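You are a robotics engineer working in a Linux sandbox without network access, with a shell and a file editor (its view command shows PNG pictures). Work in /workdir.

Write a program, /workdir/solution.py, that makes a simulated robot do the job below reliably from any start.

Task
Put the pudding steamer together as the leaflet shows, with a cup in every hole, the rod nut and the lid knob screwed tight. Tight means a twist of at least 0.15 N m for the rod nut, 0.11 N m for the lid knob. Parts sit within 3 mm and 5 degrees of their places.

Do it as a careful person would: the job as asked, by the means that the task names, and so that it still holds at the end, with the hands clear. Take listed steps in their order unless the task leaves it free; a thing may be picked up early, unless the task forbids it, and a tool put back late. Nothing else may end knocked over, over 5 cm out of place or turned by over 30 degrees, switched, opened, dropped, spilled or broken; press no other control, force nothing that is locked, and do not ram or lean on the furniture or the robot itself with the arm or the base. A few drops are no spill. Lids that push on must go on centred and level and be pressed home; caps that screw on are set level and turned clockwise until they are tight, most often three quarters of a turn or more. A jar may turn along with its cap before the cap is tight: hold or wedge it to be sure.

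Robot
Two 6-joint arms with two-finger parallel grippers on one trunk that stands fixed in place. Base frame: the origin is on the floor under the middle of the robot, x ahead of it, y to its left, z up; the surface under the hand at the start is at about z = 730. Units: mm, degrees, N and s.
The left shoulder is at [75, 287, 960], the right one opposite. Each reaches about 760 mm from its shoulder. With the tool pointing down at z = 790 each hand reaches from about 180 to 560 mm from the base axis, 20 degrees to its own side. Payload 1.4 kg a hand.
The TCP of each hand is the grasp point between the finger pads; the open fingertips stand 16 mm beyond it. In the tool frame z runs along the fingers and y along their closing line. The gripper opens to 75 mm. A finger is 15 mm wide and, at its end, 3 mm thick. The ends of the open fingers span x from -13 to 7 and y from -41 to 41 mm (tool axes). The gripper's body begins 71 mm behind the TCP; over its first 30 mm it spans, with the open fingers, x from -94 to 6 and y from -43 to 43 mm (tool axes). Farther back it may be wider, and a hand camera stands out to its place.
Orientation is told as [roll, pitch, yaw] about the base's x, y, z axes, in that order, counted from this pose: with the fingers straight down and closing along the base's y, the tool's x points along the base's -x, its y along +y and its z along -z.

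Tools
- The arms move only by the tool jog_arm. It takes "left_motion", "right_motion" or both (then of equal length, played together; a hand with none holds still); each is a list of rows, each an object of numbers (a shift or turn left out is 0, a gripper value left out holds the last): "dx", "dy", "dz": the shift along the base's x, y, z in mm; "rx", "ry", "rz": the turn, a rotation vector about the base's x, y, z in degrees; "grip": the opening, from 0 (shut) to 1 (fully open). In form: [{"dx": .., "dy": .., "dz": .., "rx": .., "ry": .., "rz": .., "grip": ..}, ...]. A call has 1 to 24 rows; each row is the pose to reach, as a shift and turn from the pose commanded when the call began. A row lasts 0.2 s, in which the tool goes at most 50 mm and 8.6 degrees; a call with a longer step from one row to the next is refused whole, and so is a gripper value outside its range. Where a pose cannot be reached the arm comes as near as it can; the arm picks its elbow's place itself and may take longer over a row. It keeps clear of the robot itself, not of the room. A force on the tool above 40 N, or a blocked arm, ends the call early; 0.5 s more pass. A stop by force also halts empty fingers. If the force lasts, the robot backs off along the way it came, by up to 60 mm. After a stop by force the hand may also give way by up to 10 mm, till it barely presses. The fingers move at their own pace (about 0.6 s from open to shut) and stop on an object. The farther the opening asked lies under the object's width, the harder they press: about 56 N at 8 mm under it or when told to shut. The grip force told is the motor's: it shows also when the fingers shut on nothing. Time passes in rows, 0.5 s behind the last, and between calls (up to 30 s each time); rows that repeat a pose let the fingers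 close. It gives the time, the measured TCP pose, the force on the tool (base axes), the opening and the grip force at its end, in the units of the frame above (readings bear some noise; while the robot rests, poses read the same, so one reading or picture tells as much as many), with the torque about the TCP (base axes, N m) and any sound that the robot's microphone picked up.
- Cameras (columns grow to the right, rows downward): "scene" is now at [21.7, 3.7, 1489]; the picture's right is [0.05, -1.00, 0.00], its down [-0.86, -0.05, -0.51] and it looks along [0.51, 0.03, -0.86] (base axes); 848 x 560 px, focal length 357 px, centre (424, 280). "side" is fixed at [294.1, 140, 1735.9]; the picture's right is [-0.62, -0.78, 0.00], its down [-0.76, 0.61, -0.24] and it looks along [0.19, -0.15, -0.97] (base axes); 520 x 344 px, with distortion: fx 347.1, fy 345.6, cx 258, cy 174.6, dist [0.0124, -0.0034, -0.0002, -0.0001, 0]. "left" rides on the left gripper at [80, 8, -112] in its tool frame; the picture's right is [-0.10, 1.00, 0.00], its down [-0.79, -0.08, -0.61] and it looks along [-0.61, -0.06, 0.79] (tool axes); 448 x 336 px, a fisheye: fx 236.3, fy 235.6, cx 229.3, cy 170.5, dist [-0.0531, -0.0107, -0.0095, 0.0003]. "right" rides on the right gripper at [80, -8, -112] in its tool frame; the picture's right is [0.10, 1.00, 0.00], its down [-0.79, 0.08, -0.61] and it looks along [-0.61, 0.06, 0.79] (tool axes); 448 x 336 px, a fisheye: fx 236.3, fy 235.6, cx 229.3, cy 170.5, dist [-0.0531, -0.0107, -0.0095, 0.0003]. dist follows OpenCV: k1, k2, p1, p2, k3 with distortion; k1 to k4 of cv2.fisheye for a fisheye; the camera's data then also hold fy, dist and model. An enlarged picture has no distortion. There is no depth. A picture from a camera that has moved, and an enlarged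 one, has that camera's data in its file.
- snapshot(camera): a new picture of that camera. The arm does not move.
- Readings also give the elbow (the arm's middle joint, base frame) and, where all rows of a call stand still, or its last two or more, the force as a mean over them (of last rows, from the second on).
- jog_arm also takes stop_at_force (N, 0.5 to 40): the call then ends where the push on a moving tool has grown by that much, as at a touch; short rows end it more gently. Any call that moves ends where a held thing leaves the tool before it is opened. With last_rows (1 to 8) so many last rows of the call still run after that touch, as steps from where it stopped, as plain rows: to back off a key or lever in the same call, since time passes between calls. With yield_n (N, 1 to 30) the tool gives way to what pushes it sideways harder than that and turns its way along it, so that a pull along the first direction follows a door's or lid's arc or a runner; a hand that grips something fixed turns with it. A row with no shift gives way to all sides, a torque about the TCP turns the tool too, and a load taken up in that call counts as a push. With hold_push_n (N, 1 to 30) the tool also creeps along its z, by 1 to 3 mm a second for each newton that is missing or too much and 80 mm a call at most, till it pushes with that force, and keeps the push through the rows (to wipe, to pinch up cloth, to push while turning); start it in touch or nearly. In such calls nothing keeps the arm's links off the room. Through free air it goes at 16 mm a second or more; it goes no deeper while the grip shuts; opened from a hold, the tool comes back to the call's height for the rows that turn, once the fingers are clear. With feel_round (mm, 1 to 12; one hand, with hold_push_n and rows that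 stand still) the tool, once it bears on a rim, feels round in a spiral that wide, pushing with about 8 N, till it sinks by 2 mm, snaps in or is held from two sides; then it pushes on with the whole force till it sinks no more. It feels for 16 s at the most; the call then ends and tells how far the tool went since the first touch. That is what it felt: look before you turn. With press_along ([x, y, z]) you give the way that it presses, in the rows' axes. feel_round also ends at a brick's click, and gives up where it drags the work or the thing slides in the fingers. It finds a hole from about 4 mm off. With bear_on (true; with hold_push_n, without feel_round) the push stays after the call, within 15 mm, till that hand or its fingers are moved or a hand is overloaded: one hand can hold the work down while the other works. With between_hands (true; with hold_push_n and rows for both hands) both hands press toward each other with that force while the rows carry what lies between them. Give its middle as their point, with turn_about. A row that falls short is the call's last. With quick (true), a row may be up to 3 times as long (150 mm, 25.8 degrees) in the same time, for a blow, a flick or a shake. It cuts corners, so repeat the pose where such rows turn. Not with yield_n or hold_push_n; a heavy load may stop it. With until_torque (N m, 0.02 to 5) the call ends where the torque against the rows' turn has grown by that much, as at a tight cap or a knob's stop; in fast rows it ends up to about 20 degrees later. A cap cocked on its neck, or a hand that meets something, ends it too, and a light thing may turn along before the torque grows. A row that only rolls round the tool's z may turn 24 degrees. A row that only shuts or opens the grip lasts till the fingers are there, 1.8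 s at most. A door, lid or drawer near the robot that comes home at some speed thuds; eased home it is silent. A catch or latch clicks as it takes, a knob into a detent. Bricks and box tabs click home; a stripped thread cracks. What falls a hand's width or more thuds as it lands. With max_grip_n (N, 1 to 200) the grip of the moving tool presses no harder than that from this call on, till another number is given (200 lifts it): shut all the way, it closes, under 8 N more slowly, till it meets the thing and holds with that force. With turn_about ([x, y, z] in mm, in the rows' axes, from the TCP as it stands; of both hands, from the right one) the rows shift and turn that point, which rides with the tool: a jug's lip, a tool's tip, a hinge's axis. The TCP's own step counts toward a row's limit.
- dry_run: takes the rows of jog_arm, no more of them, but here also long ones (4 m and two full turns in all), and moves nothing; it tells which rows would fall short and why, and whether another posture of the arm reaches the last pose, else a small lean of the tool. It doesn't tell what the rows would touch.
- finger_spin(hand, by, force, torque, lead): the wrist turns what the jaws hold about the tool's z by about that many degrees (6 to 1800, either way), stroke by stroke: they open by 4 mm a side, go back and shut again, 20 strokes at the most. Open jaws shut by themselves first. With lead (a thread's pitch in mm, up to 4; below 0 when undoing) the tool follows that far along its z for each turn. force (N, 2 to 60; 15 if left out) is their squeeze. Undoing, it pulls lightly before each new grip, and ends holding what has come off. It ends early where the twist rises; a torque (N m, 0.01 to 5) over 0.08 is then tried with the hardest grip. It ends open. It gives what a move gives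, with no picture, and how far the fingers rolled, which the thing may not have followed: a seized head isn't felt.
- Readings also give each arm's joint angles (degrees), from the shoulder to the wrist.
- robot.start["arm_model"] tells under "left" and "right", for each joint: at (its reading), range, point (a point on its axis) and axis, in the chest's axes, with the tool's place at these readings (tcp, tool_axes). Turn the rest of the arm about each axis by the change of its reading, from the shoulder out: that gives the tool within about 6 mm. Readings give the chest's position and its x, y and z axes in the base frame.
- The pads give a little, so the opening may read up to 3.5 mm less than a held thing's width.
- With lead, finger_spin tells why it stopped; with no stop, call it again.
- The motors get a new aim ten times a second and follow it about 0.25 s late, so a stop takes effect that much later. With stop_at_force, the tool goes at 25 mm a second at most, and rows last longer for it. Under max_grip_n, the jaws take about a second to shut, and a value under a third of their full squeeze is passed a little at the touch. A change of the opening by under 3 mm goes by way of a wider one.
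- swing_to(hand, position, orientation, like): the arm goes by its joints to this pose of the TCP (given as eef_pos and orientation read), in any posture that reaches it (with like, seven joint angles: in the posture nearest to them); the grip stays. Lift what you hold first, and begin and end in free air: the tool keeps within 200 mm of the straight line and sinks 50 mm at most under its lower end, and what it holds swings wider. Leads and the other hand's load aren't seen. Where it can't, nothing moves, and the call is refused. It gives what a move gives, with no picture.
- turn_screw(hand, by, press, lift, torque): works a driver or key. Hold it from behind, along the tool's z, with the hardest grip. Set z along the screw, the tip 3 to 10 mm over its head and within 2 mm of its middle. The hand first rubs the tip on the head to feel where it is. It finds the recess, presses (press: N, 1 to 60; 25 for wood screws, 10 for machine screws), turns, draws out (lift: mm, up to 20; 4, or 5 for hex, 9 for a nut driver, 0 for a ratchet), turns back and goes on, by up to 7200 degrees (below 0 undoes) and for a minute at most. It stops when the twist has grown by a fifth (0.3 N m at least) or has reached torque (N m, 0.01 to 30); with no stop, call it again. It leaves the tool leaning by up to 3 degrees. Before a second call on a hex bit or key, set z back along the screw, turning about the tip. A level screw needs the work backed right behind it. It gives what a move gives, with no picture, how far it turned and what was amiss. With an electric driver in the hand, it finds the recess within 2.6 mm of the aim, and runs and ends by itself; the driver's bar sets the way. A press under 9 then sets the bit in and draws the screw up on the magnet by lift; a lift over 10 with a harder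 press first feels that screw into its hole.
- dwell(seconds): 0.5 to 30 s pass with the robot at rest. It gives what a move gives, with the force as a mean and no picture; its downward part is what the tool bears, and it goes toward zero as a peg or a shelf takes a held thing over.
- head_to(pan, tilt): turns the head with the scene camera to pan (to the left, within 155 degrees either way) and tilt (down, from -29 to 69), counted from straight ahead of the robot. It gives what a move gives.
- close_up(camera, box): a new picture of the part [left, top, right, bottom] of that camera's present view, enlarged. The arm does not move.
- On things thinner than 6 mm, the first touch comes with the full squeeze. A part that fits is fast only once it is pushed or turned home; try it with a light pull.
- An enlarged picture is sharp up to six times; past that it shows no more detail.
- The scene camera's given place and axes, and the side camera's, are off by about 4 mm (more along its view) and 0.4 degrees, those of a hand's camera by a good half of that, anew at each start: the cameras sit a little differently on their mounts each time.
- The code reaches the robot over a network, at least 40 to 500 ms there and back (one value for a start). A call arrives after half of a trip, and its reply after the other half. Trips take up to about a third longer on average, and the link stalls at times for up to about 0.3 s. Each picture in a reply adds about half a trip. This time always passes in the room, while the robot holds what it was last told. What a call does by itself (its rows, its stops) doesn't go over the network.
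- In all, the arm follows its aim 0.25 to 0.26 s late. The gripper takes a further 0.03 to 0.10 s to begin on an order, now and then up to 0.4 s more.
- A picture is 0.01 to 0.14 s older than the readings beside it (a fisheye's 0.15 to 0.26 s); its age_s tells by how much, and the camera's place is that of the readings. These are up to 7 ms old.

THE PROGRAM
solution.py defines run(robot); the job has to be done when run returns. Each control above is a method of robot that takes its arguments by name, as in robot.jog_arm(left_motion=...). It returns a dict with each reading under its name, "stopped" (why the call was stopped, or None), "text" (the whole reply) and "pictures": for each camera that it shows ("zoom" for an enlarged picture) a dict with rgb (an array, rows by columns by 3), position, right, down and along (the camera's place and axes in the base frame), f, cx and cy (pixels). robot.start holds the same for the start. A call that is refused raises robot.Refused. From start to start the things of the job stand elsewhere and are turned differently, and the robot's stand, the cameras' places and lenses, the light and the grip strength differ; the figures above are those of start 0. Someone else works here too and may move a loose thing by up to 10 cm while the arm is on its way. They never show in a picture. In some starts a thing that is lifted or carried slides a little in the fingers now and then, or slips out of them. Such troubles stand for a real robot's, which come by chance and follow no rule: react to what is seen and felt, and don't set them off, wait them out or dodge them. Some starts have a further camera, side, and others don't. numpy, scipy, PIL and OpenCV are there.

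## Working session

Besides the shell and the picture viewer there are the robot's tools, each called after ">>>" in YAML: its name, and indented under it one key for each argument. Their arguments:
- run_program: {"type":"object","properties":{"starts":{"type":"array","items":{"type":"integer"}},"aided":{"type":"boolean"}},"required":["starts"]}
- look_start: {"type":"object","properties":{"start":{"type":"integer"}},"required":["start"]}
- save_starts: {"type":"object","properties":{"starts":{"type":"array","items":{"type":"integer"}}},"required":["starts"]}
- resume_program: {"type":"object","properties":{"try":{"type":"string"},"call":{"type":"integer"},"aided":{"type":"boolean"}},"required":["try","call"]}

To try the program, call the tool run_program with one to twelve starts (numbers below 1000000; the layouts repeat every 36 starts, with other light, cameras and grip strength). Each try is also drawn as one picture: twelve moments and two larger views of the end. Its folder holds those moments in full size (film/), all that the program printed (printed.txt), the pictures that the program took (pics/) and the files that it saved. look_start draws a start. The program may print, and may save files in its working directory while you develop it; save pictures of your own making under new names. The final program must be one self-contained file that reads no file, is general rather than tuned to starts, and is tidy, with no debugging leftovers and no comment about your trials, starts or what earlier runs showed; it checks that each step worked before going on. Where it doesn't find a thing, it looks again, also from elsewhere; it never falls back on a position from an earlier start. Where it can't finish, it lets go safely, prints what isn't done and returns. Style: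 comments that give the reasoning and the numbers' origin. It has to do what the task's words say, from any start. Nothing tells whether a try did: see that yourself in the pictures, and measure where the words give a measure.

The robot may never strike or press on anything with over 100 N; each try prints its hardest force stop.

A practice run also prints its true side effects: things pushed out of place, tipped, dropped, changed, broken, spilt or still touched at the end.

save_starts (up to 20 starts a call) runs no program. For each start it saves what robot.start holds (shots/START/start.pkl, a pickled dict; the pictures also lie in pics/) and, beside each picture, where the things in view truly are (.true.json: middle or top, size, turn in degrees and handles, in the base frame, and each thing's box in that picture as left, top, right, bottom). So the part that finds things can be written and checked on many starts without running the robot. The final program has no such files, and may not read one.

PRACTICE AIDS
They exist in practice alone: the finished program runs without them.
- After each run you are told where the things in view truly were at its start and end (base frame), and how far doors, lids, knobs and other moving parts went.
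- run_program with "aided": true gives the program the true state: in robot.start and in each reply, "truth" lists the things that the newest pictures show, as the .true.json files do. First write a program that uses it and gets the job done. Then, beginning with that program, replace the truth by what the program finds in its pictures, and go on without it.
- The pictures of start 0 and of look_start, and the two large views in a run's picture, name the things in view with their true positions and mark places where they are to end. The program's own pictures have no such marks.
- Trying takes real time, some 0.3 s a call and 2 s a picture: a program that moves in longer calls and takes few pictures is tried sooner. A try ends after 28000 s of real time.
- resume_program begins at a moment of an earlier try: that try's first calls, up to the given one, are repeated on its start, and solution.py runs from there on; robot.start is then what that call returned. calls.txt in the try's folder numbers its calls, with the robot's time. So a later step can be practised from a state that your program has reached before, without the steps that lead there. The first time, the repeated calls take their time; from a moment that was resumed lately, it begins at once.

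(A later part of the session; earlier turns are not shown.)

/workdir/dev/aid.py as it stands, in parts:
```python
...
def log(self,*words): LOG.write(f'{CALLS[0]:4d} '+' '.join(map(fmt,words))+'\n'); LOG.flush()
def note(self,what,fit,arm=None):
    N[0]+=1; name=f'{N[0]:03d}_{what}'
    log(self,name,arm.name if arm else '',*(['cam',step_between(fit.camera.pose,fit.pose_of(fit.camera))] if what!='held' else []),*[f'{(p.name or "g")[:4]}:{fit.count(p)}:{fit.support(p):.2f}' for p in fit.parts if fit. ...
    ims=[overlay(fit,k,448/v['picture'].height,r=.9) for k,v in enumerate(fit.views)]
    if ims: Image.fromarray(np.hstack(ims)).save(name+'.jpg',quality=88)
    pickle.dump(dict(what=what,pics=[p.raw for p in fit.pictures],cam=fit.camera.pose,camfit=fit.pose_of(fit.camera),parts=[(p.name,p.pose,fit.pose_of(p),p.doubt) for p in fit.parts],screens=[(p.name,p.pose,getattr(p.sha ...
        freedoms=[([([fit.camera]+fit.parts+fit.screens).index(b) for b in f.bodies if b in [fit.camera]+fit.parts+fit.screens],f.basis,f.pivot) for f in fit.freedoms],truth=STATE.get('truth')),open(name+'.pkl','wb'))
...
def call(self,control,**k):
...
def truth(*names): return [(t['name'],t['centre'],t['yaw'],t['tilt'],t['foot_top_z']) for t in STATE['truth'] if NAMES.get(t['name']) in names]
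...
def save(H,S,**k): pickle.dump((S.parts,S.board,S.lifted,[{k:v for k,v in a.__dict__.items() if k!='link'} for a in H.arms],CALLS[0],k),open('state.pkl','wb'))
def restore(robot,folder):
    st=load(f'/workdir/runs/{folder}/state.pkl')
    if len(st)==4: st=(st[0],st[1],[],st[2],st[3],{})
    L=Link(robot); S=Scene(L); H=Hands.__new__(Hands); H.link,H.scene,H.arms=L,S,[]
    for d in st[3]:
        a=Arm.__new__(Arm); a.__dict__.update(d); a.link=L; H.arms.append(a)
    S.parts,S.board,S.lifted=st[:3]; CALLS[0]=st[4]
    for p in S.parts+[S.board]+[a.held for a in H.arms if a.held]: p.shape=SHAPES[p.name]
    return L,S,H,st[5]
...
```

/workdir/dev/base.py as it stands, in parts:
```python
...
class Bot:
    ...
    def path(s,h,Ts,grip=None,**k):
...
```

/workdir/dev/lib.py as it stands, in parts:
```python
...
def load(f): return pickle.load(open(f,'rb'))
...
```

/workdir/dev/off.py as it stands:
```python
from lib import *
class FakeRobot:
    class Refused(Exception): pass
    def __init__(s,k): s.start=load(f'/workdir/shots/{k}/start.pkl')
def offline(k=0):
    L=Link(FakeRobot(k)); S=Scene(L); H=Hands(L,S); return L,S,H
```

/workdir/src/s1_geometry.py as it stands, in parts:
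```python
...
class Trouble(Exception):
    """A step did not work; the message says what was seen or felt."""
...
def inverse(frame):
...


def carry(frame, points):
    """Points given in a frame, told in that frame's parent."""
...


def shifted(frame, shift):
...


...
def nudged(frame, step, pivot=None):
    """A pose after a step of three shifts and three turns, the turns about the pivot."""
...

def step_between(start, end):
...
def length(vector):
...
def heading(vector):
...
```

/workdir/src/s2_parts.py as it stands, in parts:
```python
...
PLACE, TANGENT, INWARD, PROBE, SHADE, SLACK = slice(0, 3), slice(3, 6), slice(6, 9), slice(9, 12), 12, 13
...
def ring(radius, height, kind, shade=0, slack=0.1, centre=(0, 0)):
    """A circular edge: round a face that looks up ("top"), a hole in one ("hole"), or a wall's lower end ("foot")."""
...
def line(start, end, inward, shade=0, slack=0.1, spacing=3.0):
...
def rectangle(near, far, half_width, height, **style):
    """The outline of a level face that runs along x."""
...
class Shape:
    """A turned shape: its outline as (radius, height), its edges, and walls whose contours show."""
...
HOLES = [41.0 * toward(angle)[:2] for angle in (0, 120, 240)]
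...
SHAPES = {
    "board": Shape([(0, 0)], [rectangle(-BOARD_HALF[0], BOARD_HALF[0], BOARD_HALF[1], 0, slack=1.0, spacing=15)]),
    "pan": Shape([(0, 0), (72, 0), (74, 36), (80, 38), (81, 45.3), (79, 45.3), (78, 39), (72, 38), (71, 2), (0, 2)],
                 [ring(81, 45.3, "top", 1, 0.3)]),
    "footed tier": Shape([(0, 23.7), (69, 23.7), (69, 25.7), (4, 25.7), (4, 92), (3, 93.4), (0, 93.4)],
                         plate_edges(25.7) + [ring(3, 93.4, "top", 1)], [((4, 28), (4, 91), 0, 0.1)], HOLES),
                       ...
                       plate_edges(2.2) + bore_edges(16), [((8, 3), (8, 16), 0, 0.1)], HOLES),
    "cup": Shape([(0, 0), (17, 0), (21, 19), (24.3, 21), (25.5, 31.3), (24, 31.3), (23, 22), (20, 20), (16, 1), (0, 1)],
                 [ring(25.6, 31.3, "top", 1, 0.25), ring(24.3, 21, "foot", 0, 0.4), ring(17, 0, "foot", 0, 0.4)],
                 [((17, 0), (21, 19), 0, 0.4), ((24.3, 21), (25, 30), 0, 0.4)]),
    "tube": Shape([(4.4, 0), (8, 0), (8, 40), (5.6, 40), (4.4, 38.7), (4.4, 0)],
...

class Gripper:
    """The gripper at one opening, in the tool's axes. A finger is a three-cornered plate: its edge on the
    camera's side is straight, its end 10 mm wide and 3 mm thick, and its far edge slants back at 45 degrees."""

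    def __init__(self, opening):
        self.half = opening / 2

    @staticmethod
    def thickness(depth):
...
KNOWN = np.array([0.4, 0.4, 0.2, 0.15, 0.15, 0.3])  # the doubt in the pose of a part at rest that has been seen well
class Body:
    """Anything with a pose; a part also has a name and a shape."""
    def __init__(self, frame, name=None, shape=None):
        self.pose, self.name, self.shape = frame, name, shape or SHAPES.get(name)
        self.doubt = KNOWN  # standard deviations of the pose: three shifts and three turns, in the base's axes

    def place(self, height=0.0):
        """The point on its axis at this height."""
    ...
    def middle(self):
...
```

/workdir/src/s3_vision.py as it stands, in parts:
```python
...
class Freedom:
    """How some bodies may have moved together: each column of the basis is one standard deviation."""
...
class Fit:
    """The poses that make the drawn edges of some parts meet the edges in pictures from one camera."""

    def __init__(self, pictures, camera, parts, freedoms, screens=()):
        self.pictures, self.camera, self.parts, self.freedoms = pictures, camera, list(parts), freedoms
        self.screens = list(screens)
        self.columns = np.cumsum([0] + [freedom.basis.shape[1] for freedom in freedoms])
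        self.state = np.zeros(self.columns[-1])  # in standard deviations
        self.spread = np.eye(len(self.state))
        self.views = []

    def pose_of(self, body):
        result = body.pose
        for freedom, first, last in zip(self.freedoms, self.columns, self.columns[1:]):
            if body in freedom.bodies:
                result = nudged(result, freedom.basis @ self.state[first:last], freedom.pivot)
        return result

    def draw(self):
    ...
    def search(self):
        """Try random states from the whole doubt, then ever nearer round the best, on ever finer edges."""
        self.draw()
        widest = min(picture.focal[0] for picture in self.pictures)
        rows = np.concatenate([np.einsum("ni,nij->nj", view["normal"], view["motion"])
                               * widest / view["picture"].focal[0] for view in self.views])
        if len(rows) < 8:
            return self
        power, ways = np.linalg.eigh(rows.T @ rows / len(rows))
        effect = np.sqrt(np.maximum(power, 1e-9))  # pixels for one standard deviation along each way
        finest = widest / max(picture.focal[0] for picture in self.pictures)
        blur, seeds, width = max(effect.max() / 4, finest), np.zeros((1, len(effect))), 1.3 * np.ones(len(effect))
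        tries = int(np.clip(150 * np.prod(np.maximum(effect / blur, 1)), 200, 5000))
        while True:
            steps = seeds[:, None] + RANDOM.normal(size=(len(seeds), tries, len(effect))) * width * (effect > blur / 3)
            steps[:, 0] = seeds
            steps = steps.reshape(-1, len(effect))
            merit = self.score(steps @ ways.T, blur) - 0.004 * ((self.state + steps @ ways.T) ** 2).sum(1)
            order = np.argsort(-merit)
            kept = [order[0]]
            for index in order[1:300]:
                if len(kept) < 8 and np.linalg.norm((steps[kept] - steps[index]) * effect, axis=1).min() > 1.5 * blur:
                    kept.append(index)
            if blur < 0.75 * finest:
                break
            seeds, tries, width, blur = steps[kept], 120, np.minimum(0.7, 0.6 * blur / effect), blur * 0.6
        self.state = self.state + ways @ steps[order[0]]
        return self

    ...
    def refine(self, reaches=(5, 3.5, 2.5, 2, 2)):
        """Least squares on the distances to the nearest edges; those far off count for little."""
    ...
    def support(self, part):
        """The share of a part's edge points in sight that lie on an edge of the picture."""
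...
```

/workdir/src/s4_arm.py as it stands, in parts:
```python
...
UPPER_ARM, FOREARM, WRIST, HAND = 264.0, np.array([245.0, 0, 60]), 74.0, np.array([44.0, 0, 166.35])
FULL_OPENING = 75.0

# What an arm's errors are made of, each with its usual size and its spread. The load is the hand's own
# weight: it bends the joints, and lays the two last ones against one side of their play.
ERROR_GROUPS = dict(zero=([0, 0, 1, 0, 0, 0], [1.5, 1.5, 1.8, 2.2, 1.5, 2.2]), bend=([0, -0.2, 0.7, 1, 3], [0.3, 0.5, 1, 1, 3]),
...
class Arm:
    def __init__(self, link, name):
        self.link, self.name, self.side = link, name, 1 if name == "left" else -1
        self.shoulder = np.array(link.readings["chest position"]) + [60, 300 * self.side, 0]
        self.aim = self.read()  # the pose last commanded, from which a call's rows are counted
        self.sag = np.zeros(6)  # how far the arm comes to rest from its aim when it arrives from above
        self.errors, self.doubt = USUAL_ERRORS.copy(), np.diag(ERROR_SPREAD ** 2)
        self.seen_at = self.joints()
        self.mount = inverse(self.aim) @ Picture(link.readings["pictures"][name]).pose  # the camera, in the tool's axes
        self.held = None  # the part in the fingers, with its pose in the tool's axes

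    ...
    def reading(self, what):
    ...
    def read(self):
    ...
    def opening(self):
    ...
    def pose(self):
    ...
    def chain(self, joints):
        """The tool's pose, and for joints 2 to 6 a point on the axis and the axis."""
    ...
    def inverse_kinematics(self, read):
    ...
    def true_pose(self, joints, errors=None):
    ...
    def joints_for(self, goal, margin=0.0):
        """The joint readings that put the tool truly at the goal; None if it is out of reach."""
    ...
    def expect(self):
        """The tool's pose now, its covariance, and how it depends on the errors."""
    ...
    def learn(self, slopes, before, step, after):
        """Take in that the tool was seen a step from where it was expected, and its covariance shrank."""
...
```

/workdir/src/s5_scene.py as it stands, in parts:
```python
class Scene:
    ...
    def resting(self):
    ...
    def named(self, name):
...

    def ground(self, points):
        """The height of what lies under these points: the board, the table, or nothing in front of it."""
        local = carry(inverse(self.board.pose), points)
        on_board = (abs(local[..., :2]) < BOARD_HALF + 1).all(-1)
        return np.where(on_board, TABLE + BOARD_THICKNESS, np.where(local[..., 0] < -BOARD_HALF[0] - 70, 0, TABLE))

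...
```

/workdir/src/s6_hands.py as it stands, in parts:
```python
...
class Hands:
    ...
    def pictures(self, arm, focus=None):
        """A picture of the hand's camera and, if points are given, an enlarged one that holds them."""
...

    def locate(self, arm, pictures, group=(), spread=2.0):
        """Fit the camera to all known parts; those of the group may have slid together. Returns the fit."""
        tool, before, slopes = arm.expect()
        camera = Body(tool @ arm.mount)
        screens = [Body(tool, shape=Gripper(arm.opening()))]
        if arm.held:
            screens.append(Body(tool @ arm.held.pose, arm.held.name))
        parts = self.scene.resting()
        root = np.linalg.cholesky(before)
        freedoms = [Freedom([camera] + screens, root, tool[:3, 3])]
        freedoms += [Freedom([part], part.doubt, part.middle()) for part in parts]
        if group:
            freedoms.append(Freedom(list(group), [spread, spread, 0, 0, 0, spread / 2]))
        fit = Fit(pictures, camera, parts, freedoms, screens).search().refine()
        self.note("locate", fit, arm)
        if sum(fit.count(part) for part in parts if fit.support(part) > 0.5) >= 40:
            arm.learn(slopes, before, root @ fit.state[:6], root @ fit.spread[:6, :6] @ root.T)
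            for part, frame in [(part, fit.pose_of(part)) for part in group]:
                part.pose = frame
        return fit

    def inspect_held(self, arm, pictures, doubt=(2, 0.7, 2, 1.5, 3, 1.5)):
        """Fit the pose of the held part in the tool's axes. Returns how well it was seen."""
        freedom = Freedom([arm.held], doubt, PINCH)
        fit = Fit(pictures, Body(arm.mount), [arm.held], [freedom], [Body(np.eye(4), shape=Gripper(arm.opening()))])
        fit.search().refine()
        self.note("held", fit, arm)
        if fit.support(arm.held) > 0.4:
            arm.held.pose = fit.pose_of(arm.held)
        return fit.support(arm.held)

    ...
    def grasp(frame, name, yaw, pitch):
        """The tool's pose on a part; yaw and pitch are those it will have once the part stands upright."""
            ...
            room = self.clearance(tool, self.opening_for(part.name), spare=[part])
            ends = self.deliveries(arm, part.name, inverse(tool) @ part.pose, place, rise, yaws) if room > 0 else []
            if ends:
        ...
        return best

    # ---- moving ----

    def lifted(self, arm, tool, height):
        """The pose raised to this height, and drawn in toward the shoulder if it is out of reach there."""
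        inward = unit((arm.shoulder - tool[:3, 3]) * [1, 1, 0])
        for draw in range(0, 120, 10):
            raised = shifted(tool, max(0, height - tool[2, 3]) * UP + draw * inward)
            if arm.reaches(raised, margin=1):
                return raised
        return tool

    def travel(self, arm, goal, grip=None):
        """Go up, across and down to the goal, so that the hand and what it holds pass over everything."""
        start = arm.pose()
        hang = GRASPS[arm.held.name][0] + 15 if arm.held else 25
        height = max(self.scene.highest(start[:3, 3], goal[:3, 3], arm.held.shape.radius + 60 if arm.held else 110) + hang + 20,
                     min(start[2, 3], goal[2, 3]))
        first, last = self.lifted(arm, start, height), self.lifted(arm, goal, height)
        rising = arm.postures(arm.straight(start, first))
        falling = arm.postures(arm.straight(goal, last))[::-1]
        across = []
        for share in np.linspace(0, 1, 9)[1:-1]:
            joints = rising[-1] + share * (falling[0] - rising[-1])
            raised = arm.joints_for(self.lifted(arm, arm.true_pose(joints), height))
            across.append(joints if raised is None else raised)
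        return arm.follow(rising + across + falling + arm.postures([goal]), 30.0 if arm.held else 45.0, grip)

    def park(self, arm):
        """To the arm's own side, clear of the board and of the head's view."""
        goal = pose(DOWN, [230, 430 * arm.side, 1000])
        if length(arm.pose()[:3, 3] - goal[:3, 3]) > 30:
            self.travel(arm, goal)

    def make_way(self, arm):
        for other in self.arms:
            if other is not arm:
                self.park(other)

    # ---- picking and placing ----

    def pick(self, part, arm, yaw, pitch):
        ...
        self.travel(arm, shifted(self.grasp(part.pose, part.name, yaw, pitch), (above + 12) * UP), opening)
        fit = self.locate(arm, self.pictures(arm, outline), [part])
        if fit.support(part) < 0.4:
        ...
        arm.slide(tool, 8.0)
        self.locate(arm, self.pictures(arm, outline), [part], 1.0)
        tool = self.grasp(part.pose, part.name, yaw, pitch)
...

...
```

View /tmp/m.png

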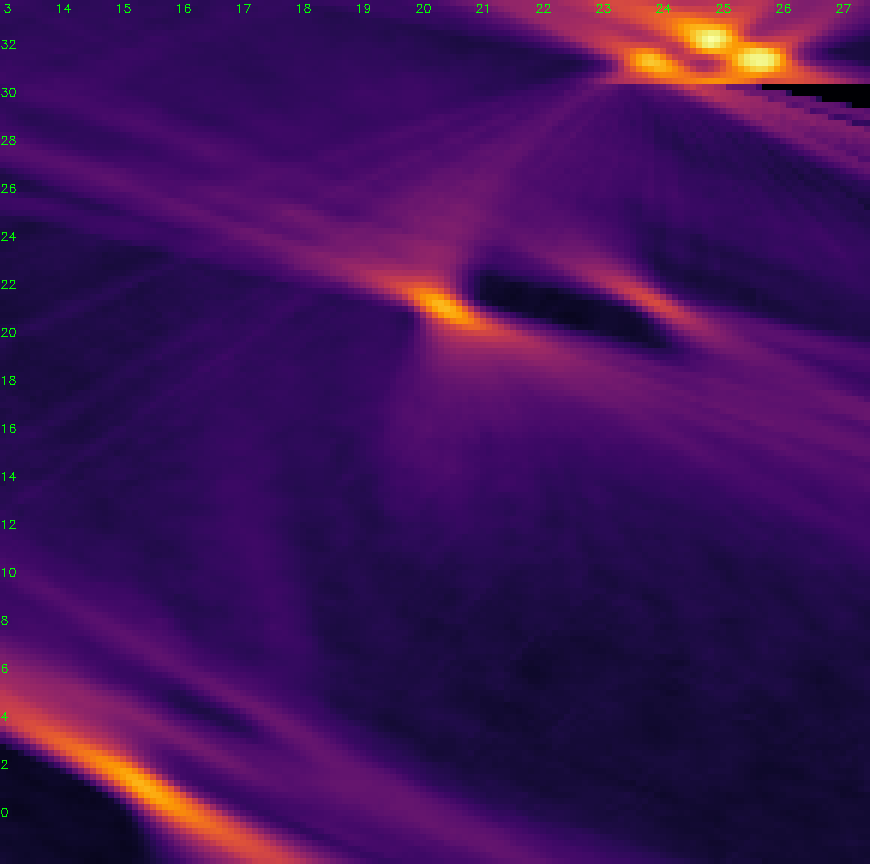

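```bash
cd /workdir && python3 - <<'EOF'
s=open('src/s2_parts.py').read()
s=s.replace('''    "cup": Shape([(0, 0), (17, 0), (21, 19), (24.3, 21), (25.5, 31.3), (24, 31.3), (23, 22), (20, 20), (16, 1), (0, 1)],
                 [ring(25.6, 31.3, "top", 1, 0.25), ring(24.3, 21, "foot", 0, 0.4), ring(17, 0, "foot", 0, 0.4)],
                 [((17, 0), (21, 19), 0, 0.4), ((24.3, 21), (25, 30), 0, 0.4)]),''','''    "cup": Shape([(0, 0), (16.6, 0), (21.2, 19.8), (24.7, 20), (24.7, 30), (25.5, 31.3), (23.9, 31.3), (23.9, 21), (20.4, 21),
                  (15.6, 1), (0, 1)],
                 [ring(25.6, 31.3, "top", 1, 0.2), ring(20.4, 21, "hole", 0, 0.2), ring(15.4, 1, "top", 0, 0.3),
                  ring(24.7, 20, "foot", 0, 0.4), ring(16.6, 0, "foot", 0, 0.4)],
                 [((16.6, 0), (21.2, 19.8), 0, 0.4), ((24.7, 20), (24.7, 30), 0, 0.4)]),''')
s=s.replace('''                 [ring(81, 45.3, "top", 1, 0.3)]),''','''                 [ring(81, 45.3, "top", 1, 0.3)] + [rectangle(*ends, 19.5, 29.5, slack=0.8) for ends in ((-103, -60), (60, 103))]),''')
s=s.replace('''class Gripper:''','''# Upright posts that stand for what is not round, each as (x, y, radius, height): the pan's handles and the board's pegs.
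POSTS = {"pan": [(side * x, y, 11, 30) for side in (-1, 1) for x in (80, 94) for y in (-10, 10)],
         "board": [(-110, y, 5, 12) for y in (-142, -202)]}


class Gripper:''')
open('src/s2_parts.py','w').write(s)

s=open('src/s4_arm.py').read()
s=s.replace('''FULL_OPENING = 75.0
''','''FULL_OPENING = 75.0
FRICTION_LAG = np.array([0.12, 0.33, 0.25, 0.3, 0.28, 0.2])  # by how much each joint trails its command, as measured
STIFFNESS = np.array([1.4, 1.4, 1.4, 0.2, 0.2, 0.2])  # N m a degree, from the torque readings against that lag
''')
s=s.replace('''        self.sag = np.zeros(6)  # how far the arm comes to rest from its aim when it arrives from above
''','''        self.target, self.way = self.joints(), np.zeros(6)  # the posture it was meant to give; how each joint last turned
''')
i=s.index('    # ---- moving ----')
s=s[:i]+'''    # ---- moving ----

    def give(self, joints):
        """The degrees by which each joint gives way when the tool presses down with 1 N."""
        tool, points, axes = self.chain(joints)
        return np.r_[0, -np.cross(axes, tool[:3, 3] - points)[:, 2]] / 1000 / STIFFNESS

    def send(self, aims, grip=None, **options):
        """Command these read poses, one a row, or more rows where a step is longer than a row may be."""
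        poses = []
        for start, end in zip([self.aim] + aims, aims):
            step = step_between(start, end)
            count = 1 + int(max(length(step[:3]) / 48, length(step[3:]) / 8.4))
            poses += [nudged(start, step * (k + 1) / count) for k in range(count)]
        for first in range(0, len(poses), 24):
            rows = [dict(zip(("dx", "dy", "dz", "rx", "ry", "rz"), step_between(self.aim, aim).tolist()))
                    for aim in poses[first:first + 24]]
            if grip is not None:
                rows[0]["grip"] = float(np.clip(grip / FULL_OPENING, 0, 1))
            reply = self.link.call("jog_arm", **{f"{self.name}_motion": rows}, **options)
            self.aim = poses[first + len(rows) - 1]
            why = reply["stopped"] or reply.get(f"{self.name} hand out of reach, approached as far as the arm can")
            if why:
                self.aim, self.target, self.way = self.read(), self.joints(), np.zeros(6)
                raise Trouble(f"the {self.name} arm stopped: {why}")

    def follow(self, postures, pace=35.0, grip=None, press=0.0, **options):
        """Go by the joints through these postures, at about pace mm and 7.5 degrees a row, pressing down with so many N.
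        Each joint is commanded ahead by its friction lag."""
        aims = []
        for end in postures:
            step = step_between(self.chain(self.target)[0], self.chain(end)[0])
            count = 1 + int(max(length(step[:3]) / pace, length(step[3:]) / 7.5, abs(end - self.target).max() / 9))
            self.way = np.clip(self.way + (end - self.target) / FRICTION_LAG, -1, 1)
            for joints in np.linspace(self.target, end, count + 1)[1:]:
                aims.append(self.chain(joints + self.way * FRICTION_LAG + press * self.give(joints))[0])
            self.target = end
        self.send(aims + aims[-1:], grip, **options)  # the last pose twice, to be at rest for a picture

    def postures(self, goals):
        postures = [self.joints_for(goal) for goal in goals]
        if any(joints is None for joints in postures):
            raise Trouble(f"the {self.name} arm cannot reach {np.round(goals[-1][:3, 3])}")
        return postures

    @staticmethod
    def straight(start, goal):
        step = step_between(start, goal)
        count = 1 + int(max(length(step[:3]) / 15, length(step[3:]) / 7))
        return [nudged(start, step * (k + 1) / count) for k in range(count)]

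    def slide(self, goal, pace=15.0, **options):
        """Go to the goal along a straight line."""
        self.follow(self.postures(self.straight(self.true_pose(self.target), goal)), pace, **options)

    def miss(self):
        """The step from where the tool was sent to where it is."""
        return step_between(self.chain(self.target)[0], self.read())

    def trim(self, share=1.0):
        """In free air, take the miss as a fault of the command: the weight of a load, or a call that was cut short."""
        self.aim = nudged(self.aim, share * self.miss())

    def land(self, goal, tolerance=1.5, tries=4, point=(0, 0, 0), rise=8.0):
        """Bring a point of the tool to rest at its goal in free air. Returns by how far it missed, sideways.
        Each try arrives from above, as the joints only get over their sticking with a run-up."""
        end, above = self.postures([goal, shifted(goal, rise * UP)])
        run_up = np.where(above - end < -0.1, -1, 1) * np.maximum(abs(above - end), 2.5 * FRICTION_LAG)
        for attempt in range(tries):
            self.follow([end + run_up, end + run_up, end + run_up / 2, end], 7.0)
            gap = carry(self.pose(), point) - carry(goal, point)
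            if length(gap) > (12 if attempt else 30):
                raise Trouble(f"the {self.name} hand is held up {length(gap):.0f} mm from its goal")
            if length(gap[:2]) < tolerance and abs(gap[2]) < 1 + tolerance:
                break
            self.trim(1.0 if length(gap) > 2.5 else 0.6)
        return length(gap[:2])

    def grip(self, opening, force=200.0):
        self.send([self.aim], opening, max_grip_n=force)
'''
open('src/s4_arm.py','w').write(s)
s=open('src/s6_hands.py').read()
s=s.replace("return arm.follow(rising","arm.follow(rising")
open('src/s6_hands.py','w').write(s)
s=open('dev/aid.py').read()
s=s.replace("a.link=L; H.arms.append(a)","a.link=L; H.arms.append(a)\n        if 'target' not in d: a.target=a.joints(); a.way=np.zeros(6)")
s+='''
MOVES=[]
_send=Arm.send
def send(self,aims,grip=None,**k):
    _send(self,aims,grip,**k); MOVES.append(dict(call=CALLS[0],arm=self.name,aim=self.aim,read=self.read(),target=self.target,way=self.way,F=np.array(self.reading('force')),T=np.array(self.reading('torque')),w=self.opening(),by=sys._getframe(2).f_code.co_name,held=self.held and self.held.name)); pickle.dump(MOVES,open('moves.pkl','wb'))
Arm.send=send
'''
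open('dev/aid.py','w').write(s)
EOF
cat > solution.py <<'EOF'
import sys; sys.path.insert(0,'/workdir/dev')
from aid import *
def run(robot):
    L,S,H,_=restore(robot,'013_start10'); arm=H.arms[1]; arm.aim=arm.read()
    pan,foot,tube,flat,nut,lid,knob=(S.named(n)[0] for n in ('pan','footed tier','tube','flat tier','nut','lid','knob'))
    stack=[p for p in S.parts if length((p.place()-pan.place())[:2])<60]
    foot.pose=pose(rz(-14),[485.3,-122.6,744.4]); tube.pose=shifted(foot.pose,25.7*UP); flat.pose=pose(rz(-10),foot.place(65.7)); pan.pose=pose(rz(90),[488,-122,742])
    for c in stack:
        if c.name=='cup':
            t=flat if c.place()[2]>770 else foot; c.pose=pose(place=min((carry(t.pose,[*h,(2.2 if t is flat else 25.7)-19.8]) for h in HOLES),key=lambda p:length(p-c.place())))
    H.pick(nut,arm,0,12); out=heading(foot.place()-arm.shoulder); ty=heading(inverse(arm.held.pose)[:3,1])-90; yaw=out+70-ty
    goal=lambda h,a=0: pose(rz(yaw+a),foot.place(93.4)+h*UP)@inverse(arm.held.pose)
    focus=lambda h: np.r_[carry(pose(place=foot.place(93.4+h)),nut.shape.edges[::3,PLACE]),carry(pose(place=foot.place(70)),nut.shape.edges[::3,PLACE])]
    def look(h):
        pics=H.pictures(arm,focus(h)); b=arm.held.pose; H.inspect_held(arm,pics); log(H,'held moved',step_between(b,arm.held.pose)); b=foot.pose; H.locate(arm,pics,stack); log(H,'stack moved',step_between(b,foot.pose),'at',(arm.pose()@arm.held.pose)[:3,3]-foot.place(93.4),truth('nut','flat tier'))
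    def state(t): log(H,t,'nut',(arm.pose()@arm.held.pose)[:3,3]-foot.place(93.4),'miss',arm.miss(),'F',np.array(arm.reading('force')),'T',np.array(arm.reading('torque'))*100,arm.opening())
    H.travel(arm,goal(25)); arm.land(goal(12),2,3); look(12)
    for a in (-35,-70,-105,-140,-105,-70,-35,0): arm.slide(goal(12,a)); state(f'air{a}')
    log(H,'land',arm.land(goal(3),.7,8,arm.held.place())); look(3); log(H,'land',arm.land(goal(3),.7,8,arm.held.place())); state('above')
    for h in (-2,-6): arm.slide(goal(h),4.); state(f'h{h}')
    for p in (3,6,10,15,3): arm.slide(goal(-4),press=p); state(f'press{p}')
    for a in (-35,-70,-105,-140): arm.slide(goal(-4,a),press=3); state(f'a{a}')
    look(0); arm.grip(0,200)
    for d in ((0,0,-30),(8,0,-30),(-8,0,-30),(0,8,-30),(0,-8,-30),(0,0,-45),(0,0,-10)): arm.slide(shifted(goal(-4,-140),d)); state(str(d))
    arm.slide(goal(-4,-140)); look(0); save(H,S,yaw=yaw)
EOF
```

```text
(no output)
```

>>> resume_program:
  try: "013_start10"
  call: 365
  aided: true

```text
start 10: the program ran to its end; ended at 635 s after 55 calls; force stops 0; side effects: tier nut is still touched; picture: runs/017_start10/film.png
truly, at the start (base frame, mm): steamer pan middle [490.0, -120.0, 765.0], turned -90.0 degrees; footed tier middle [323.0, -110.0, 788.0], turned -90.0 degrees; spacer tube middle [322.0, -235.0, 762.0], turned 59.0 degrees; flat tier middle [490.0, -342.0, 750.0], turned -90.0 degrees; pudding cup middle [282.0, 163.0, 758.0], turned 90.0 degrees; pudding cup middle [282.0, 82.0, 758.0], turned 90.0 degrees; pudding cup middle [282.0, 1.0, 758.0], turned 90.0 degrees; pudding cup middle [344.0, 159.0, 758.0], turned -85.0 degrees; pudding cup middle [373.0, 90.0, 758.0], turned -179.0 degrees; pudding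 cup middle [363.0, 1.0, 758.0], turned 90.0 degrees; domed lid middle [501.0, 83.0, 791.0], turned -97.0 degrees; rod nut middle [217.0, -326.0, 742.0], turned 79.0 degrees; lid knob middle [225.0, -219.0, 744.0], turned -11.0 degrees; steamer board middle [415.0, -120.0, 741.0], turned -90.0 degrees; green t-shirt middle [386.0, 340.0, 760.0], its own corners (two of the hem, then the upper outer ends) [[407.0, 385.0, 736.0], [373.0, 333.0, 761.0], [475.0, 429.0, 736.0], [303.0, 370.0, 735.0]], the middle of its top edge [483.0, 260.0, 737.0], 20% lying open; folded maroon t-shirt middle [435.0, -573.0, 761.0], turned -89.0 degrees
truly, at the end (base frame, mm): steamer pan middle [488.0, -121.0, 765.0], turned -90.0 degrees; footed tier middle [485.0, -122.0, 794.0], turned -106.0 degrees; flat tier middle [486.0, -122.0, 821.0], turned -102.0 degrees; pudding cup middle [460.0, -152.0, 811.0], turned 43.0 degrees; pudding cup middle [457.0, -150.0, 769.0], turned 48.0 degrees; pudding cup middle [475.0, -84.0, 811.0], turned -103.0 degrees; pudding cup middle [526.0, -132.0, 811.0], turned 164.0 degrees; pudding cup middle [476.0, -83.0, 769.0], turned 91.0 degrees; domed lid middle [501.0, 83.0, 791.0], turned -97.0 degrees; rod nut middle [486.0, -122.0, 845.0], turned 82.0 degrees; lid knob middle [225.0, -219.0, 744.0], turned -11.0 degrees; steamer board middle [415.0, -120.0, 741.0], turned -90.0 degrees; leaflet middle [762.0, -65.0, 863.0], turned -92.0 degrees; green t-shirt middle [386.0, 340.0, 760.0], its own corners (two of the hem, then the upper outer ends) [[407.0, 385.0, 736.0], [373.0, 333.0, 761.0], [475.0, 429.0, 736.0], [303.0, 370.0, 735.0]], the middle of its top edge [483.0, 260.0, 737.0], 20% lying open; wash tray middle [512.0, 340.0, 755.0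], turned -90.0 degrees
```

```bash
cd /workdir/runs/017* && pwd && grep -v "_locate\|_held" log.txt | cut -c1-250; tail -1 calls.txt; cat > /workdir/dev/stiff.py <<'EOF'
from off import *
L,S,H=offline(10); M=load(sys.argv[1]+'/moves.pkl'); D=[];T=[]
for m in M:
    a=H.arms[m['arm']=='right']; q=a.inverse_kinematics(m['read']); dq=a.inverse_kinematics(m['aim'])-q; tool,p,ax=a.chain(q); p=np.r_[[a.shoulder],p]; ax=np.r_[[-a.side*UP],ax]
    D.append(dq); T.append(-(np.cross(ax,tool[:3,3]-p)@m['F']/1000+ax@m['T']))
D=np.array(D);T=np.array(T)
for j in range(6):
    k,b=np.polyfit(D[:,j],T[:,j],1); print(j+1,'K %.3f b %.2f resid %.3f range dq %.1f..%.1f'%(k,b,np.std(T[:,j]-k*D[:,j]-b),D[:,j].min(),D[:,j].max()))
EOF
cd /workdir/dev; python3 stiff.py ../runs/017_start10
```

```text
/workdir/runs/017_start10
 373 at grasp [-0.4 0.1 -0.6 -0.2 0.1 0.3]
 374 gripped 24.10 26.50 [-0.9 0.8 -1.1 -0.0 0.1 0.5]
 377 lifted 24.10 0.91 [0.6 -0.3 -1.6 0.3 -0.7 -0.1] sag [-0.7 0.2 -0.7 0.1 0.1 0.1]
 381 held moved [0.4 -0.0 -0.6 -0.0 -0.0 -0.0]
 381 stack moved [0.8 1.0 0.1 -0.0 -0.2 -0.6] at [0.7 -1.6 13.4] [('flat tier', [485.0, -122.0, 819.0], -100.0, 0, [810.0, 827.0]), ('rod nut', [486.0, -123.0, 859.0], -138.0, 1, [850.0, 868.0])]
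 382 air-35 nut [-0.9 0.4 9.0] miss [-0.8 0.5 -3.0 -0.3 0.2 0.1] F [-3.0 -1.5 -1.2] T [6.0 0.0 5.0] 24.10
 383 air-70 nut [-1.5 -1.2 8.8] miss [-1.5 -1.1 -3.2 -0.1 0.3 0.1] F [-0.5 -0.4 -0.6] T [0.0 1.0 3.0] 24.10
 384 air-105 nut [-0.3 -1.0 11.5] miss [-0.2 -1.0 -0.4 0.0 0.3 -0.2] F [0.2 0.9 -0.5] T [1.0 -1.0 1.0] 24.10
 385 air-140 nut [0.7 -1.5 13.2] miss [0.7 -1.5 1.2 -0.1 -0.0 -0.1] F [0.3 0.8 -0.1] T [-2.0 -1.0 3.0] 24.10
 386 air-105 nut [-0.5 -1.6 9.2] miss [-0.4 -1.5 -2.8 -0.3 0.2 -0.1] F [0.9 0.4 0.0] T [-2.0 -1.0 -5.0] 24.10
 387 air-70 nut [0.2 -1.7 12.5] miss [0.2 -1.7 0.5 -0.2 0.1 -0.0] F [2.6 0.9 -0.1] T [-2.0 2.0 -3.0] 24.10
 388 air-35 nut [0.1 -0.9 12.5] miss [0.1 -0.8 0.5 -0.2 0.0 -0.0] F [2.0 1.0 -0.5] T [-2.0 2.0 5.0] 24.10
 389 air0 nut [0.4 -0.2 13.1] miss [0.4 -0.2 1.1 0.0 -0.1 -0.1] F [0.1 0.6 -0.4] T [3.0 -1.0 0.0] 24.10
 392 land 0.32
 394 held moved [0.1 0.0 -0.0 -0.2 0.3 0.0]
 394 stack moved [0.2 -0.2 -0.0 0.0 -0.0 -0.2] at [0.0 0.7 4.1] [('flat tier', [485.0, -122.0, 819.0], -100.0, 0, [810.0, 827.0]), ('rod nut', [485.0, -121.0, 850.0], -138.0, 1, [840.0, 859.0])]
 396 land 0.48
 396 above nut [0.3 0.4 4.4] miss [0.3 0.3 1.4 0.2 -0.3 -0.0] F [0.5 0.3 -0.3] T [0.0 2.0 -1.0] 24.10
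 397 h-2 nut [0.1 -0.4 0.8] miss [0.1 -0.4 2.8 0.2 -0.2 0.0] F [-0.8 -0.1 -0.2] T [1.0 3.0 -2.0] 24.10
 398 h-6 nut [0.4 -0.4 -2.2] miss [0.4 -0.4 3.8 0.1 -0.2 0.0] F [0.6 0.4 2.2] T [0.0 26.0 1.0] 24.10
 399 press3 nut [0.2 0.1 -2.5] miss [0.2 0.1 1.5 0.0 0.1 0.1] F [-1.2 -1.1 1.5] T [6.0 -4.0 -1.0] 24.10
 400 press6 nut [-0.1 0.1 -2.7] miss [-0.1 0.1 1.3 0.0 -0.1 0.0] F [2.4 -0.1 7.4] T [-5.0 20.0 1.0] 24.10
 401 press10 nut [-0.3 -0.9 -3.5] miss [-0.3 -0.9 0.5 0.1 0.1 -0.1] F [-0.2 0.3 10.0] T [-6.0 11.0 1.0] 24.10
 402 press15 nut [-0.3 -0.9 -4.5] miss [-0.3 -0.8 -0.5 -0.1 0.2 0.0] F [-0.7 0.1 13.6] T [1.0 1.0 -5.0] 24.10
 403 press3 nut [0.8 -1.0 -2.1] miss [0.8 -1.0 1.9 0.2 0.0 -0.1] F [3.1 0.0 4.0] T [-10.0 6.0 -2.0] 24.10
 404 a-35 nut [-0.4 -1.3 -2.7] miss [-0.4 -1.2 1.3 -0.2 -0.0 -0.1] F [1.3 0.5 3.6] T [-4.0 0.0 2.0] 24.10
 405 a-70 nut [-1.4 -1.1 -2.8] miss [-1.4 -1.0 1.2 -0.3 0.2 0.0] F [-0.9 -0.2 2.5] T [-9.0 -7.0 4.0] 24.10
 406 a-105 nut [-1.6 -0.4 -3.1] miss [-1.5 -0.3 0.9 -0.3 0.5 -0.0] F [-1.5 0.3 1.6] T [8.0 -7.0 0.0] 24.10
 407 a-140 nut [-0.9 0.4 -2.9] miss [-0.6 0.4 1.2 -0.1 0.7 0.1] F [0.2 0.0 2.1] T [16.0 -5.0 -3.0] 24.10
 409 held moved [-0.2 -0.2 0.5 0.4 -0.5 -0.1]
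 409 stack moved [1.0 -0.2 0.0 0.0 -0.0 0.4] at [-1.1 0.2 -3.6] [('flat tier', [486.0, -122.0, 819.0], -101.0, 0, [810.0, 827.0]), ('rod nut', [486.0, -122.0, 843.0], 83.0, 0, [834.0, 852.0])]
 411 (0, 0, -30) nut [-1.6 0.7 -4.9] miss [-1.4 0.7 29.0 -0.2 0.1 0.2] F [1.6 1.2 13.0] T [-33.0 41.0 -7.0] 23.80
 412 (8, 0, -30) nut [-0.2 0.1 -4.5] miss [-7.8 0.2 29.6 -0.0 0.8 0.6] F [-3.9 0.2 10.0] T [-27.0 0.0 -3.0] 23.80
 413 (-8, 0, -30) nut [-3.8 1.1 -3.9] miss [4.0 0.8 30.0 0.6 -1.5 0.4] F [1.4 -1.6 9.5] T [-15.0 43.0 4.0] 23.80
 414 (0, 8, -30) nut [-1.8 3.5 -4.8] miss [-1.6 -4.4 29.1 -0.3 0.1 0.6] F [-1.8 -2.2 8.8] T [2.0 -14.0 1.0] 23.80
 415 (0, -8, -30) nut [-0.8 -0.9 -4.3] miss [-0.9 6.8 29.7 0.5 -0.9 0.9] F [-1.3 2.1 9.9] T [-42.0 12.0 -2.0] 23.80
 416 (0, 0, -45) nut [-1.4 1.3 -5.4] miss [-1.4 1.2 43.5 0.4 -0.8 1.1] F [-2.1 0.6 16.9] T [-54.0 42.0 3.0] 23.80
 417 (0, 0, -10) nut [-1.3 1.0 -3.7] miss [-1.3 0.9 10.3 0.2 -0.2 0.2] F [-1.4 -0.4 -0.7] T [-7.0 -1.0 4.0] 23.80
 420 held moved [0.2 -0.0 -0.2 0.2 0.4 -0.0]
 420 stack moved [0.5 -0.2 -0.0 -0.0 0.0 -1.5] at [-1.1 0.3 -2.2] [('flat tier', [486.0, -122.0, 821.0], -102.0, 0, [812.0, 830.0]), ('rod nut', [486.0, -122.0, 845.0], 82.0, 0, [836.0, 854.0])]
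420 635.3 s close_up
1 K 0.946 b 0.02 resid 0.290 range dq -0.9..0.4
2 K 1.449 b -0.20 resid 0.706 range dq -0.4..4.8
3 K 0.859 b -0.07 resid 0.588 range dq -0.6..3.8
4 K 0.114 b 0.06 resid 0.302 range dq -6.3..0.4
5 K 0.161 b 0.04 resid 0.113 range dq -0.7..0.7
6 K 0.102 b 0.00 resid 0.051 range dq -0.4..1.2
```

```bash
cd /workdir/dev; cat >> stiff.py <<'EOF'
for m,d,t in list(zip(M,D,T))[-int(sys.argv[2]):]: print(m['call'],d,t)
EOF
python3 stiff.py ../runs/017_start10 22 | tail -22; tail -9 ../runs/017_start10/texts.txt | cut -c1-300
```

```text
395 [-0.1   0.59 -0.58  0.18 -0.34 -0.02] [ 0.25 -0.01 -0.32 -0.34 -0.08 -0.07]
396 [-0.11  0.69 -0.05 -0.01 -0.19 -0.21] [-0.03 -0.09  0.07  0.12  0.02  0.01]
397 [-0.02  0.75  0.15 -0.4  -0.14 -0.09] [-0.08 -0.19 -0.3  -0.22  0.06 -0.06]
398 [-0.03  0.68  0.5  -0.72 -0.24 -0.11] [-0.08  0.8   0.51 -0.07  0.12 -0.03]
399 [-0.1   1.06  1.02 -0.5  -0.21 -0.12] [ 0.27  0.55 -0.01 -0.32 -0.06 -0.05]
400 [-0.14  2.28  1.01 -0.09 -0.28 -0.23] [ 0.45  3.27  2.25  0.31 -0.14  0.05]
401 [ 0.03  3.48  1.61 -0.14 -0.11 -0.26] [-0.17  4.24  2.31 -0.17  0.06 -0.05]
402 [-0.04  4.79  2.71 -0.35 -0.24 -0.24] [-0.11  5.87  3.14 -0.21  0.08 -0.11]
403 [ 0.12  1.24  0.81 -0.29 -0.07 -0.14] [ 0.56  1.97  1.72  0.6  -0.27  0.09]
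404 [-0.08  1.18  0.66 -0.46  0.14  0.17] [-0.01  1.71  1.28  0.32 -0.02  0.05]
405 [-0.15  1.16  0.68 -0.65  0.22  0.2 ] [-0.11  1.03  0.39 -0.19 -0.05  0.05]
406 [-0.2   0.89  1.   -0.7   0.35  0.07] [-0.39  0.66  0.11 -0.23  0.21 -0.01]
407 [-0.14  0.65  1.65 -1.14  0.71  0.24] [ 0.06  1.05  0.67  0.14  0.16 -0.06]
410 [-0.19  0.51  1.87 -1.34  0.67  0.08] [-0.27  0.98  0.22 -0.25  0.26  0.06]
411 [-0.32  2.15  3.76 -5.77 -0.24  0.19] [-0.16  5.44  3.27 -0.04  0.18 -0.09]
412 [-0.37  3.01  1.73 -5.07  0.19  0.23] [-0.74  3.94  1.34 -1.01  0.21  0.12]
413 [ 0.21  2.23  2.72 -3.67  0.02  0.7 ] [ 0.88  3.79  2.18 -0.21 -0.14  0.08]
414 [ 0.45  2.62  2.42 -4.71 -0.24  1.12] [ 0.61  3.76  1.61 -0.47 -0.1   0.11]
415 [-0.88  2.17  2.7  -4.18  0.08 -0.03] [-1.1   4.05  2.09 -0.34  0.26  0.01]
416 [-0.04  4.32  3.25 -6.27  0.11  1.16] [-0.65  6.67  3.14 -0.95  0.21  0.16]
417 [-0.01  0.75  0.2  -0.95  0.05  0.22] [-0.11 -0.48 -0.61 -0.37 -0.06  0.1 ]
418 [-0.    0.02 -0.02 -0.43 -0.01 -0.02] [ 0.11 -0.86 -0.12  0.39 -0.01 -0.07]
--- 410 right joints allow a turn about the tool's z of: [40.0, -190.0]
--- 411 right joints allow a turn about the tool's z of: [40.0, -190.0]
--- 412 right joints allow a turn about the tool's z of: [40.0, -190.0]
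--- 413 right joints allow a turn about the tool's z of: [40.0, -190.0]
--- 414 right joints allow a turn about the tool's z of: [40.0, -190.0]
--- 415 right joints allow a turn about the tool's z of: [50.0, -190.0]
--- 416 right joints allow a turn about the tool's z of: [40.0, -190.0]
--- 417 right joints allow a turn about the tool's z of: [40.0, -190.0]
--- 418 right joints allow a turn about the tool's z of: [40.0, -190.0]
```

```bash
cd /workdir && python3 - <<'EOF'
s=open('src/s3_vision.py').read()
s=s.replace('''    """The poses that make the drawn edges of some parts meet the edges in pictures from one camera."""

    def __init__(self, pictures, camera, parts, freedoms, screens=()):
        self.pictures, self.camera, self.parts, self.freedoms = pictures, camera, list(parts), freedoms
        self.screens = list(screens)
        self.columns = np.cumsum([0] + [freedom.basis.shape[1] for freedom in freedoms])
''','''    """The poses that make the drawn edges of some parts meet the edges in pictures from one camera.
    Screens only hide things. Minor freedoms are too small to be searched; they only take up small errors."""

    def __init__(self, pictures, camera, parts, freedoms, screens=(), minor=()):
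        self.pictures, self.camera, self.parts, self.screens = pictures, camera, list(parts), list(screens)
        self.freedoms, self.major = list(freedoms) + list(minor), len(freedoms)
        self.columns = np.cumsum([0] + [freedom.basis.shape[1] for freedom in self.freedoms])
''')
s=s.replace('''    def pose_of(self, body):
        result = body.pose
        for freedom, first, last in zip(self.freedoms, self.columns, self.columns[1:]):
            if body in freedom.bodies:
                result = nudged(result, freedom.basis @ self.state[first:last], freedom.pivot)
        return result
''','''    def pose_of(self, body, minor=True):
        result = body.pose
        for index in reversed(range(len(self.freedoms) if minor else self.major)):
            freedom, state = self.freedoms[index], self.state[self.columns[index]:self.columns[index + 1]]
            if body in freedom.bodies:
                result = nudged(result, freedom.basis @ state, freedom.pivot)
        return result
''')
s=s.replace('''        power, ways = np.linalg.eigh(rows.T @ rows / len(rows))
''','''        rows[:, self.columns[self.major]:] = 0
        power, ways = np.linalg.eigh(rows.T @ rows / len(rows))
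        power, ways = power[-self.columns[self.major]:], ways[:, -self.columns[self.major]:]
''')
open('src/s3_vision.py','w').write(s)

s=open('src/s2_parts.py').read()
s=s.replace('''        self.doubt = KNOWN  # standard deviations of the pose: three shifts and three turns, in the base's axes
''','''        self.doubt = KNOWN  # standard deviations of the pose: three shifts and three turns, in the base's axes
        self.on = None  # the part it has been fitted to
''')
open('src/s2_parts.py','w').write(s)

s=open('src/s5_scene.py').read()
s=s.replace('''    def ground(self''','''    def load_of(self, base):
        """A part with all that has been fitted to it."""
        return [base] + [rider for part in self.parts if part.on is base for rider in self.load_of(part)]

    def play(self, scale=1.0):
        """How the pan and the parts in it may have been pushed about since they were last seen."""
        return [Freedom(self.load_of(part), scale * np.array(PLAY[part.name]))
                for part in self.load_of(self.named("pan")[0]) if part.name in PLAY]

    def ground(self''')
s='''# How far the parts that carry others usually slide and turn at a touch: three shifts and three turns.
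PLAY = {"pan": [1, 1, 0, 0, 0, 1], "footed tier": [1.5, 1.5, 0, 0, 0, 2], "flat tier": [0, 0, 0, 0, 0, 3],
        "lid": [1, 1, 0, 0, 0, 0]}


'''+s
open('src/s5_scene.py','w').write(s)

s=open('src/s6_hands.py').read()
i=s.index('    def locate(');j=s.index('    def inspect_held')
s=s[:i]+'''    def locate(self, arm, pictures, freedoms=()):
        """Fit the camera to all known parts, and move those that have a freedom to where they are seen."""
        tool, before, slopes = arm.expect()
        camera = Body(tool @ arm.mount)
        screens = [Body(tool, shape=Gripper(arm.opening()))]
        if arm.held:
            screens.append(Body(tool @ arm.held.pose, arm.held.name))
        parts = self.scene.resting()
        root = np.linalg.cholesky(before)
        fit = Fit(pictures, camera, parts, [Freedom([camera] + screens, root, tool[:3, 3]), *freedoms], screens,
                  [Freedom([part], part.doubt, part.middle()) for part in parts]).search().refine()
        self.note("locate", fit, arm)
        if sum(fit.count(part) for part in parts if fit.support(part) > 0.5) >= 40:
            arm.learn(slopes, before, root @ fit.state[:6], root @ fit.spread[:6, :6] @ root.T)
            for part in parts:
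                part.pose = fit.pose_of(part, minor=False)
        return fit

'''+s[j:]
s=s.replace("self.pictures(arm, outline), [part])","self.pictures(arm, outline), [Freedom([part], [2, 2, 0, 0, 0, 1])])").replace("self.pictures(arm, outline), [part], 1.0)","self.pictures(arm, outline), [Freedom([part], [1, 1, 0, 0, 0, 1])])")
open('src/s6_hands.py','w').write(s)
s=open('dev/aid.py').read()
s=s.replace("p.shape=SHAPES[p.name]","p.shape=SHAPES[p.name]; p.on=getattr(p,'on',None)").replace("cam=fit.camera.pose,camfit","major=fit.major,cam=fit.camera.pose,camfit")
open('dev/aid.py','w').write(s)
EOF
cat > solution.py <<'EOF'
import sys; sys.path.insert(0,'/workdir/dev')
from aid import *
def run(robot):
    L,S,H,k=restore(robot,'017_start10'); arm=H.arms[1]
    pan,foot,tube,flat,nut,lid,knob=(S.named(n)[0] for n in ('pan','footed tier','tube','flat tier','nut','lid','knob'))
    foot.on=pan; tube.on=flat.on=nut.on=foot
    foot.pose=pose(rz(-16),[485.5,-122,744.4]); tube.pose=shifted(foot.pose,25.7*UP); flat.pose=pose(rz(-12),foot.place(65.7)); pan.pose=pose(rz(90),[488,-121.4,742])
    for c in S.named('cup'):
        t=c.on=flat if c.place()[2]>770 else foot; c.pose=pose(place=min((carry(t.pose,[*h,(2.2 if t is flat else 25.7)-19.8]) for h in HOLES),key=lambda p:length(p-c.place())))
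    nut.pose=pose(place=foot.place(89.7)); out=heading(foot.place()-arm.shoulder)
    goal=lambda a,h=0: shifted(H.grasp(nut.pose,'nut',out+a,12),h*UP)
    def state(t): log(H,t,'miss',arm.miss(),'F',np.array(arm.reading('force')),'T',np.array(arm.reading('torque'))*100,arm.opening(),'yaw',heading(arm.pose()[:3,1])-90-out)
    arm.slide(goal(-70),press=2); arm.held=None; S.lifted=[]
    for s in range(22):
        arm.grip(37); arm.follow(arm.postures([goal(a,3) for a in np.linspace(-70,70,15)]+[goal(70)]))
        pics=H.pictures(arm,carry(nut.pose,nut.shape.edges[::3,PLACE])*1.0); f=H.locate(arm,pics,S.play()+[Freedom([nut],[0,0,1,0,0,0])])
        log(H,'seen',s,foot.place()-pan.place(),heading(foot.pose[:3,0]),heading(flat.pose[:3,0]),'gap',nut.place()[2]-flat.place(16)[2],truth('nut','flat tier'))
        if nut.place()[2]-flat.place(16)[2]<1.2: save(H,S); log(H,'saved'); break
        arm.slide(goal(70),grip=0,max_grip_n=15); arm.grip(0,15); state('grip')
        arm.follow(arm.postures([goal(a) for a in np.linspace(70,-70,15)]),press=4); state('turned'); nut.pose=shifted(nut.pose,-.45*UP)
EOF
```

```text
(no output)
```

>>> resume_program:
  try: "017_start10"
  call: 420
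  aided: true

```text
start 10: the program ran to its end; ended at 909 s after 132 calls; force stops 0; side effects: none; picture: runs/018_start10/film.png
truly, at the start (base frame, mm): steamer pan middle [490.0, -120.0, 765.0], turned -90.0 degrees; footed tier middle [323.0, -110.0, 788.0], turned -90.0 degrees; spacer tube middle [322.0, -235.0, 762.0], turned 59.0 degrees; flat tier middle [490.0, -342.0, 750.0], turned -90.0 degrees; pudding cup middle [282.0, 163.0, 758.0], turned 90.0 degrees; pudding cup middle [282.0, 82.0, 758.0], turned 90.0 degrees; pudding cup middle [282.0, 1.0, 758.0], turned 90.0 degrees; pudding cup middle [344.0, 159.0, 758.0], turned -85.0 degrees; pudding cup middle [373.0, 90.0, 758.0], turned -179.0 degrees; pudding cup middle [363.0, 1.0, 758.0], turned 90.0 degrees; domed lid middle [501.0, 83.0, 791.0], turned -97.0 degrees; rod nut middle [217.0, -326.0, 742.0], turned 79.0 degrees; lid knob middle [225.0, -219.0, 744.0], turned -11.0 degrees; steamer board middle [415.0, -120.0, 741.0], turned -90.0 degrees; green t-shirt middle [386.0, 340.0, 760.0], its own corners (two of the hem, then the upper outer ends) [[407.0, 385.0, 736.0], [373.0, 333.0, 761.0], [475.0, 429.0, 736.0], [303.0, 370.0, 735.0]], the middle of its top edge [483.0, 260.0, 737.0], 20% lying open; folded maroon t-shirt middle [435.0, -573.0, 761.0], turned -89.0 degrees
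truly, at the end (base frame, mm): steamer pan middle [488.0, -122.0, 765.0], turned -91.0 degrees; footed tier middle [489.0, -122.0, 791.0], turned -120.0 degrees; flat tier middle [489.0, -121.0, 819.0], turned -116.0 degrees; pudding cup middle [456.0, -144.0, 809.0], turned 30.0 degrees; pudding cup middle [453.0, -142.0, 766.0], turned 34.0 degrees; pudding cup middle [487.0, -82.0, 809.0], turned -117.0 degrees; pudding cup middle [526.0, -140.0, 809.0], turned 150.0 degrees; pudding cup middle [489.0, -81.0, 766.0], turned 77.0 degrees; domed lid middle [501.0, 83.0, 791.0], turned -97.0 degrees; rod nut middle [489.0, -122.0, 836.0], turned -71.0 degrees; lid knob middle [225.0, -219.0, 744.0], turned -11.0 degrees; steamer board middle [415.0, -120.0, 741.0], turned -90.0 degrees; leaflet middle [762.0, -65.0, 863.0], turned -92.0 degrees; green t-shirt middle [386.0, 340.0, 760.0], its own corners (two of the hem, then the upper outer ends) [[407.0, 385.0, 736.0], [373.0, 333.0, 761.0], [475.0, 429.0, 736.0], [303.0, 370.0, 735.0]], the middle of its top edge [483.0, 260.0, 737.0], 20% lying open; wash tray middle [512.0, 340.0, 755.0], turned -90.0 degrees
```

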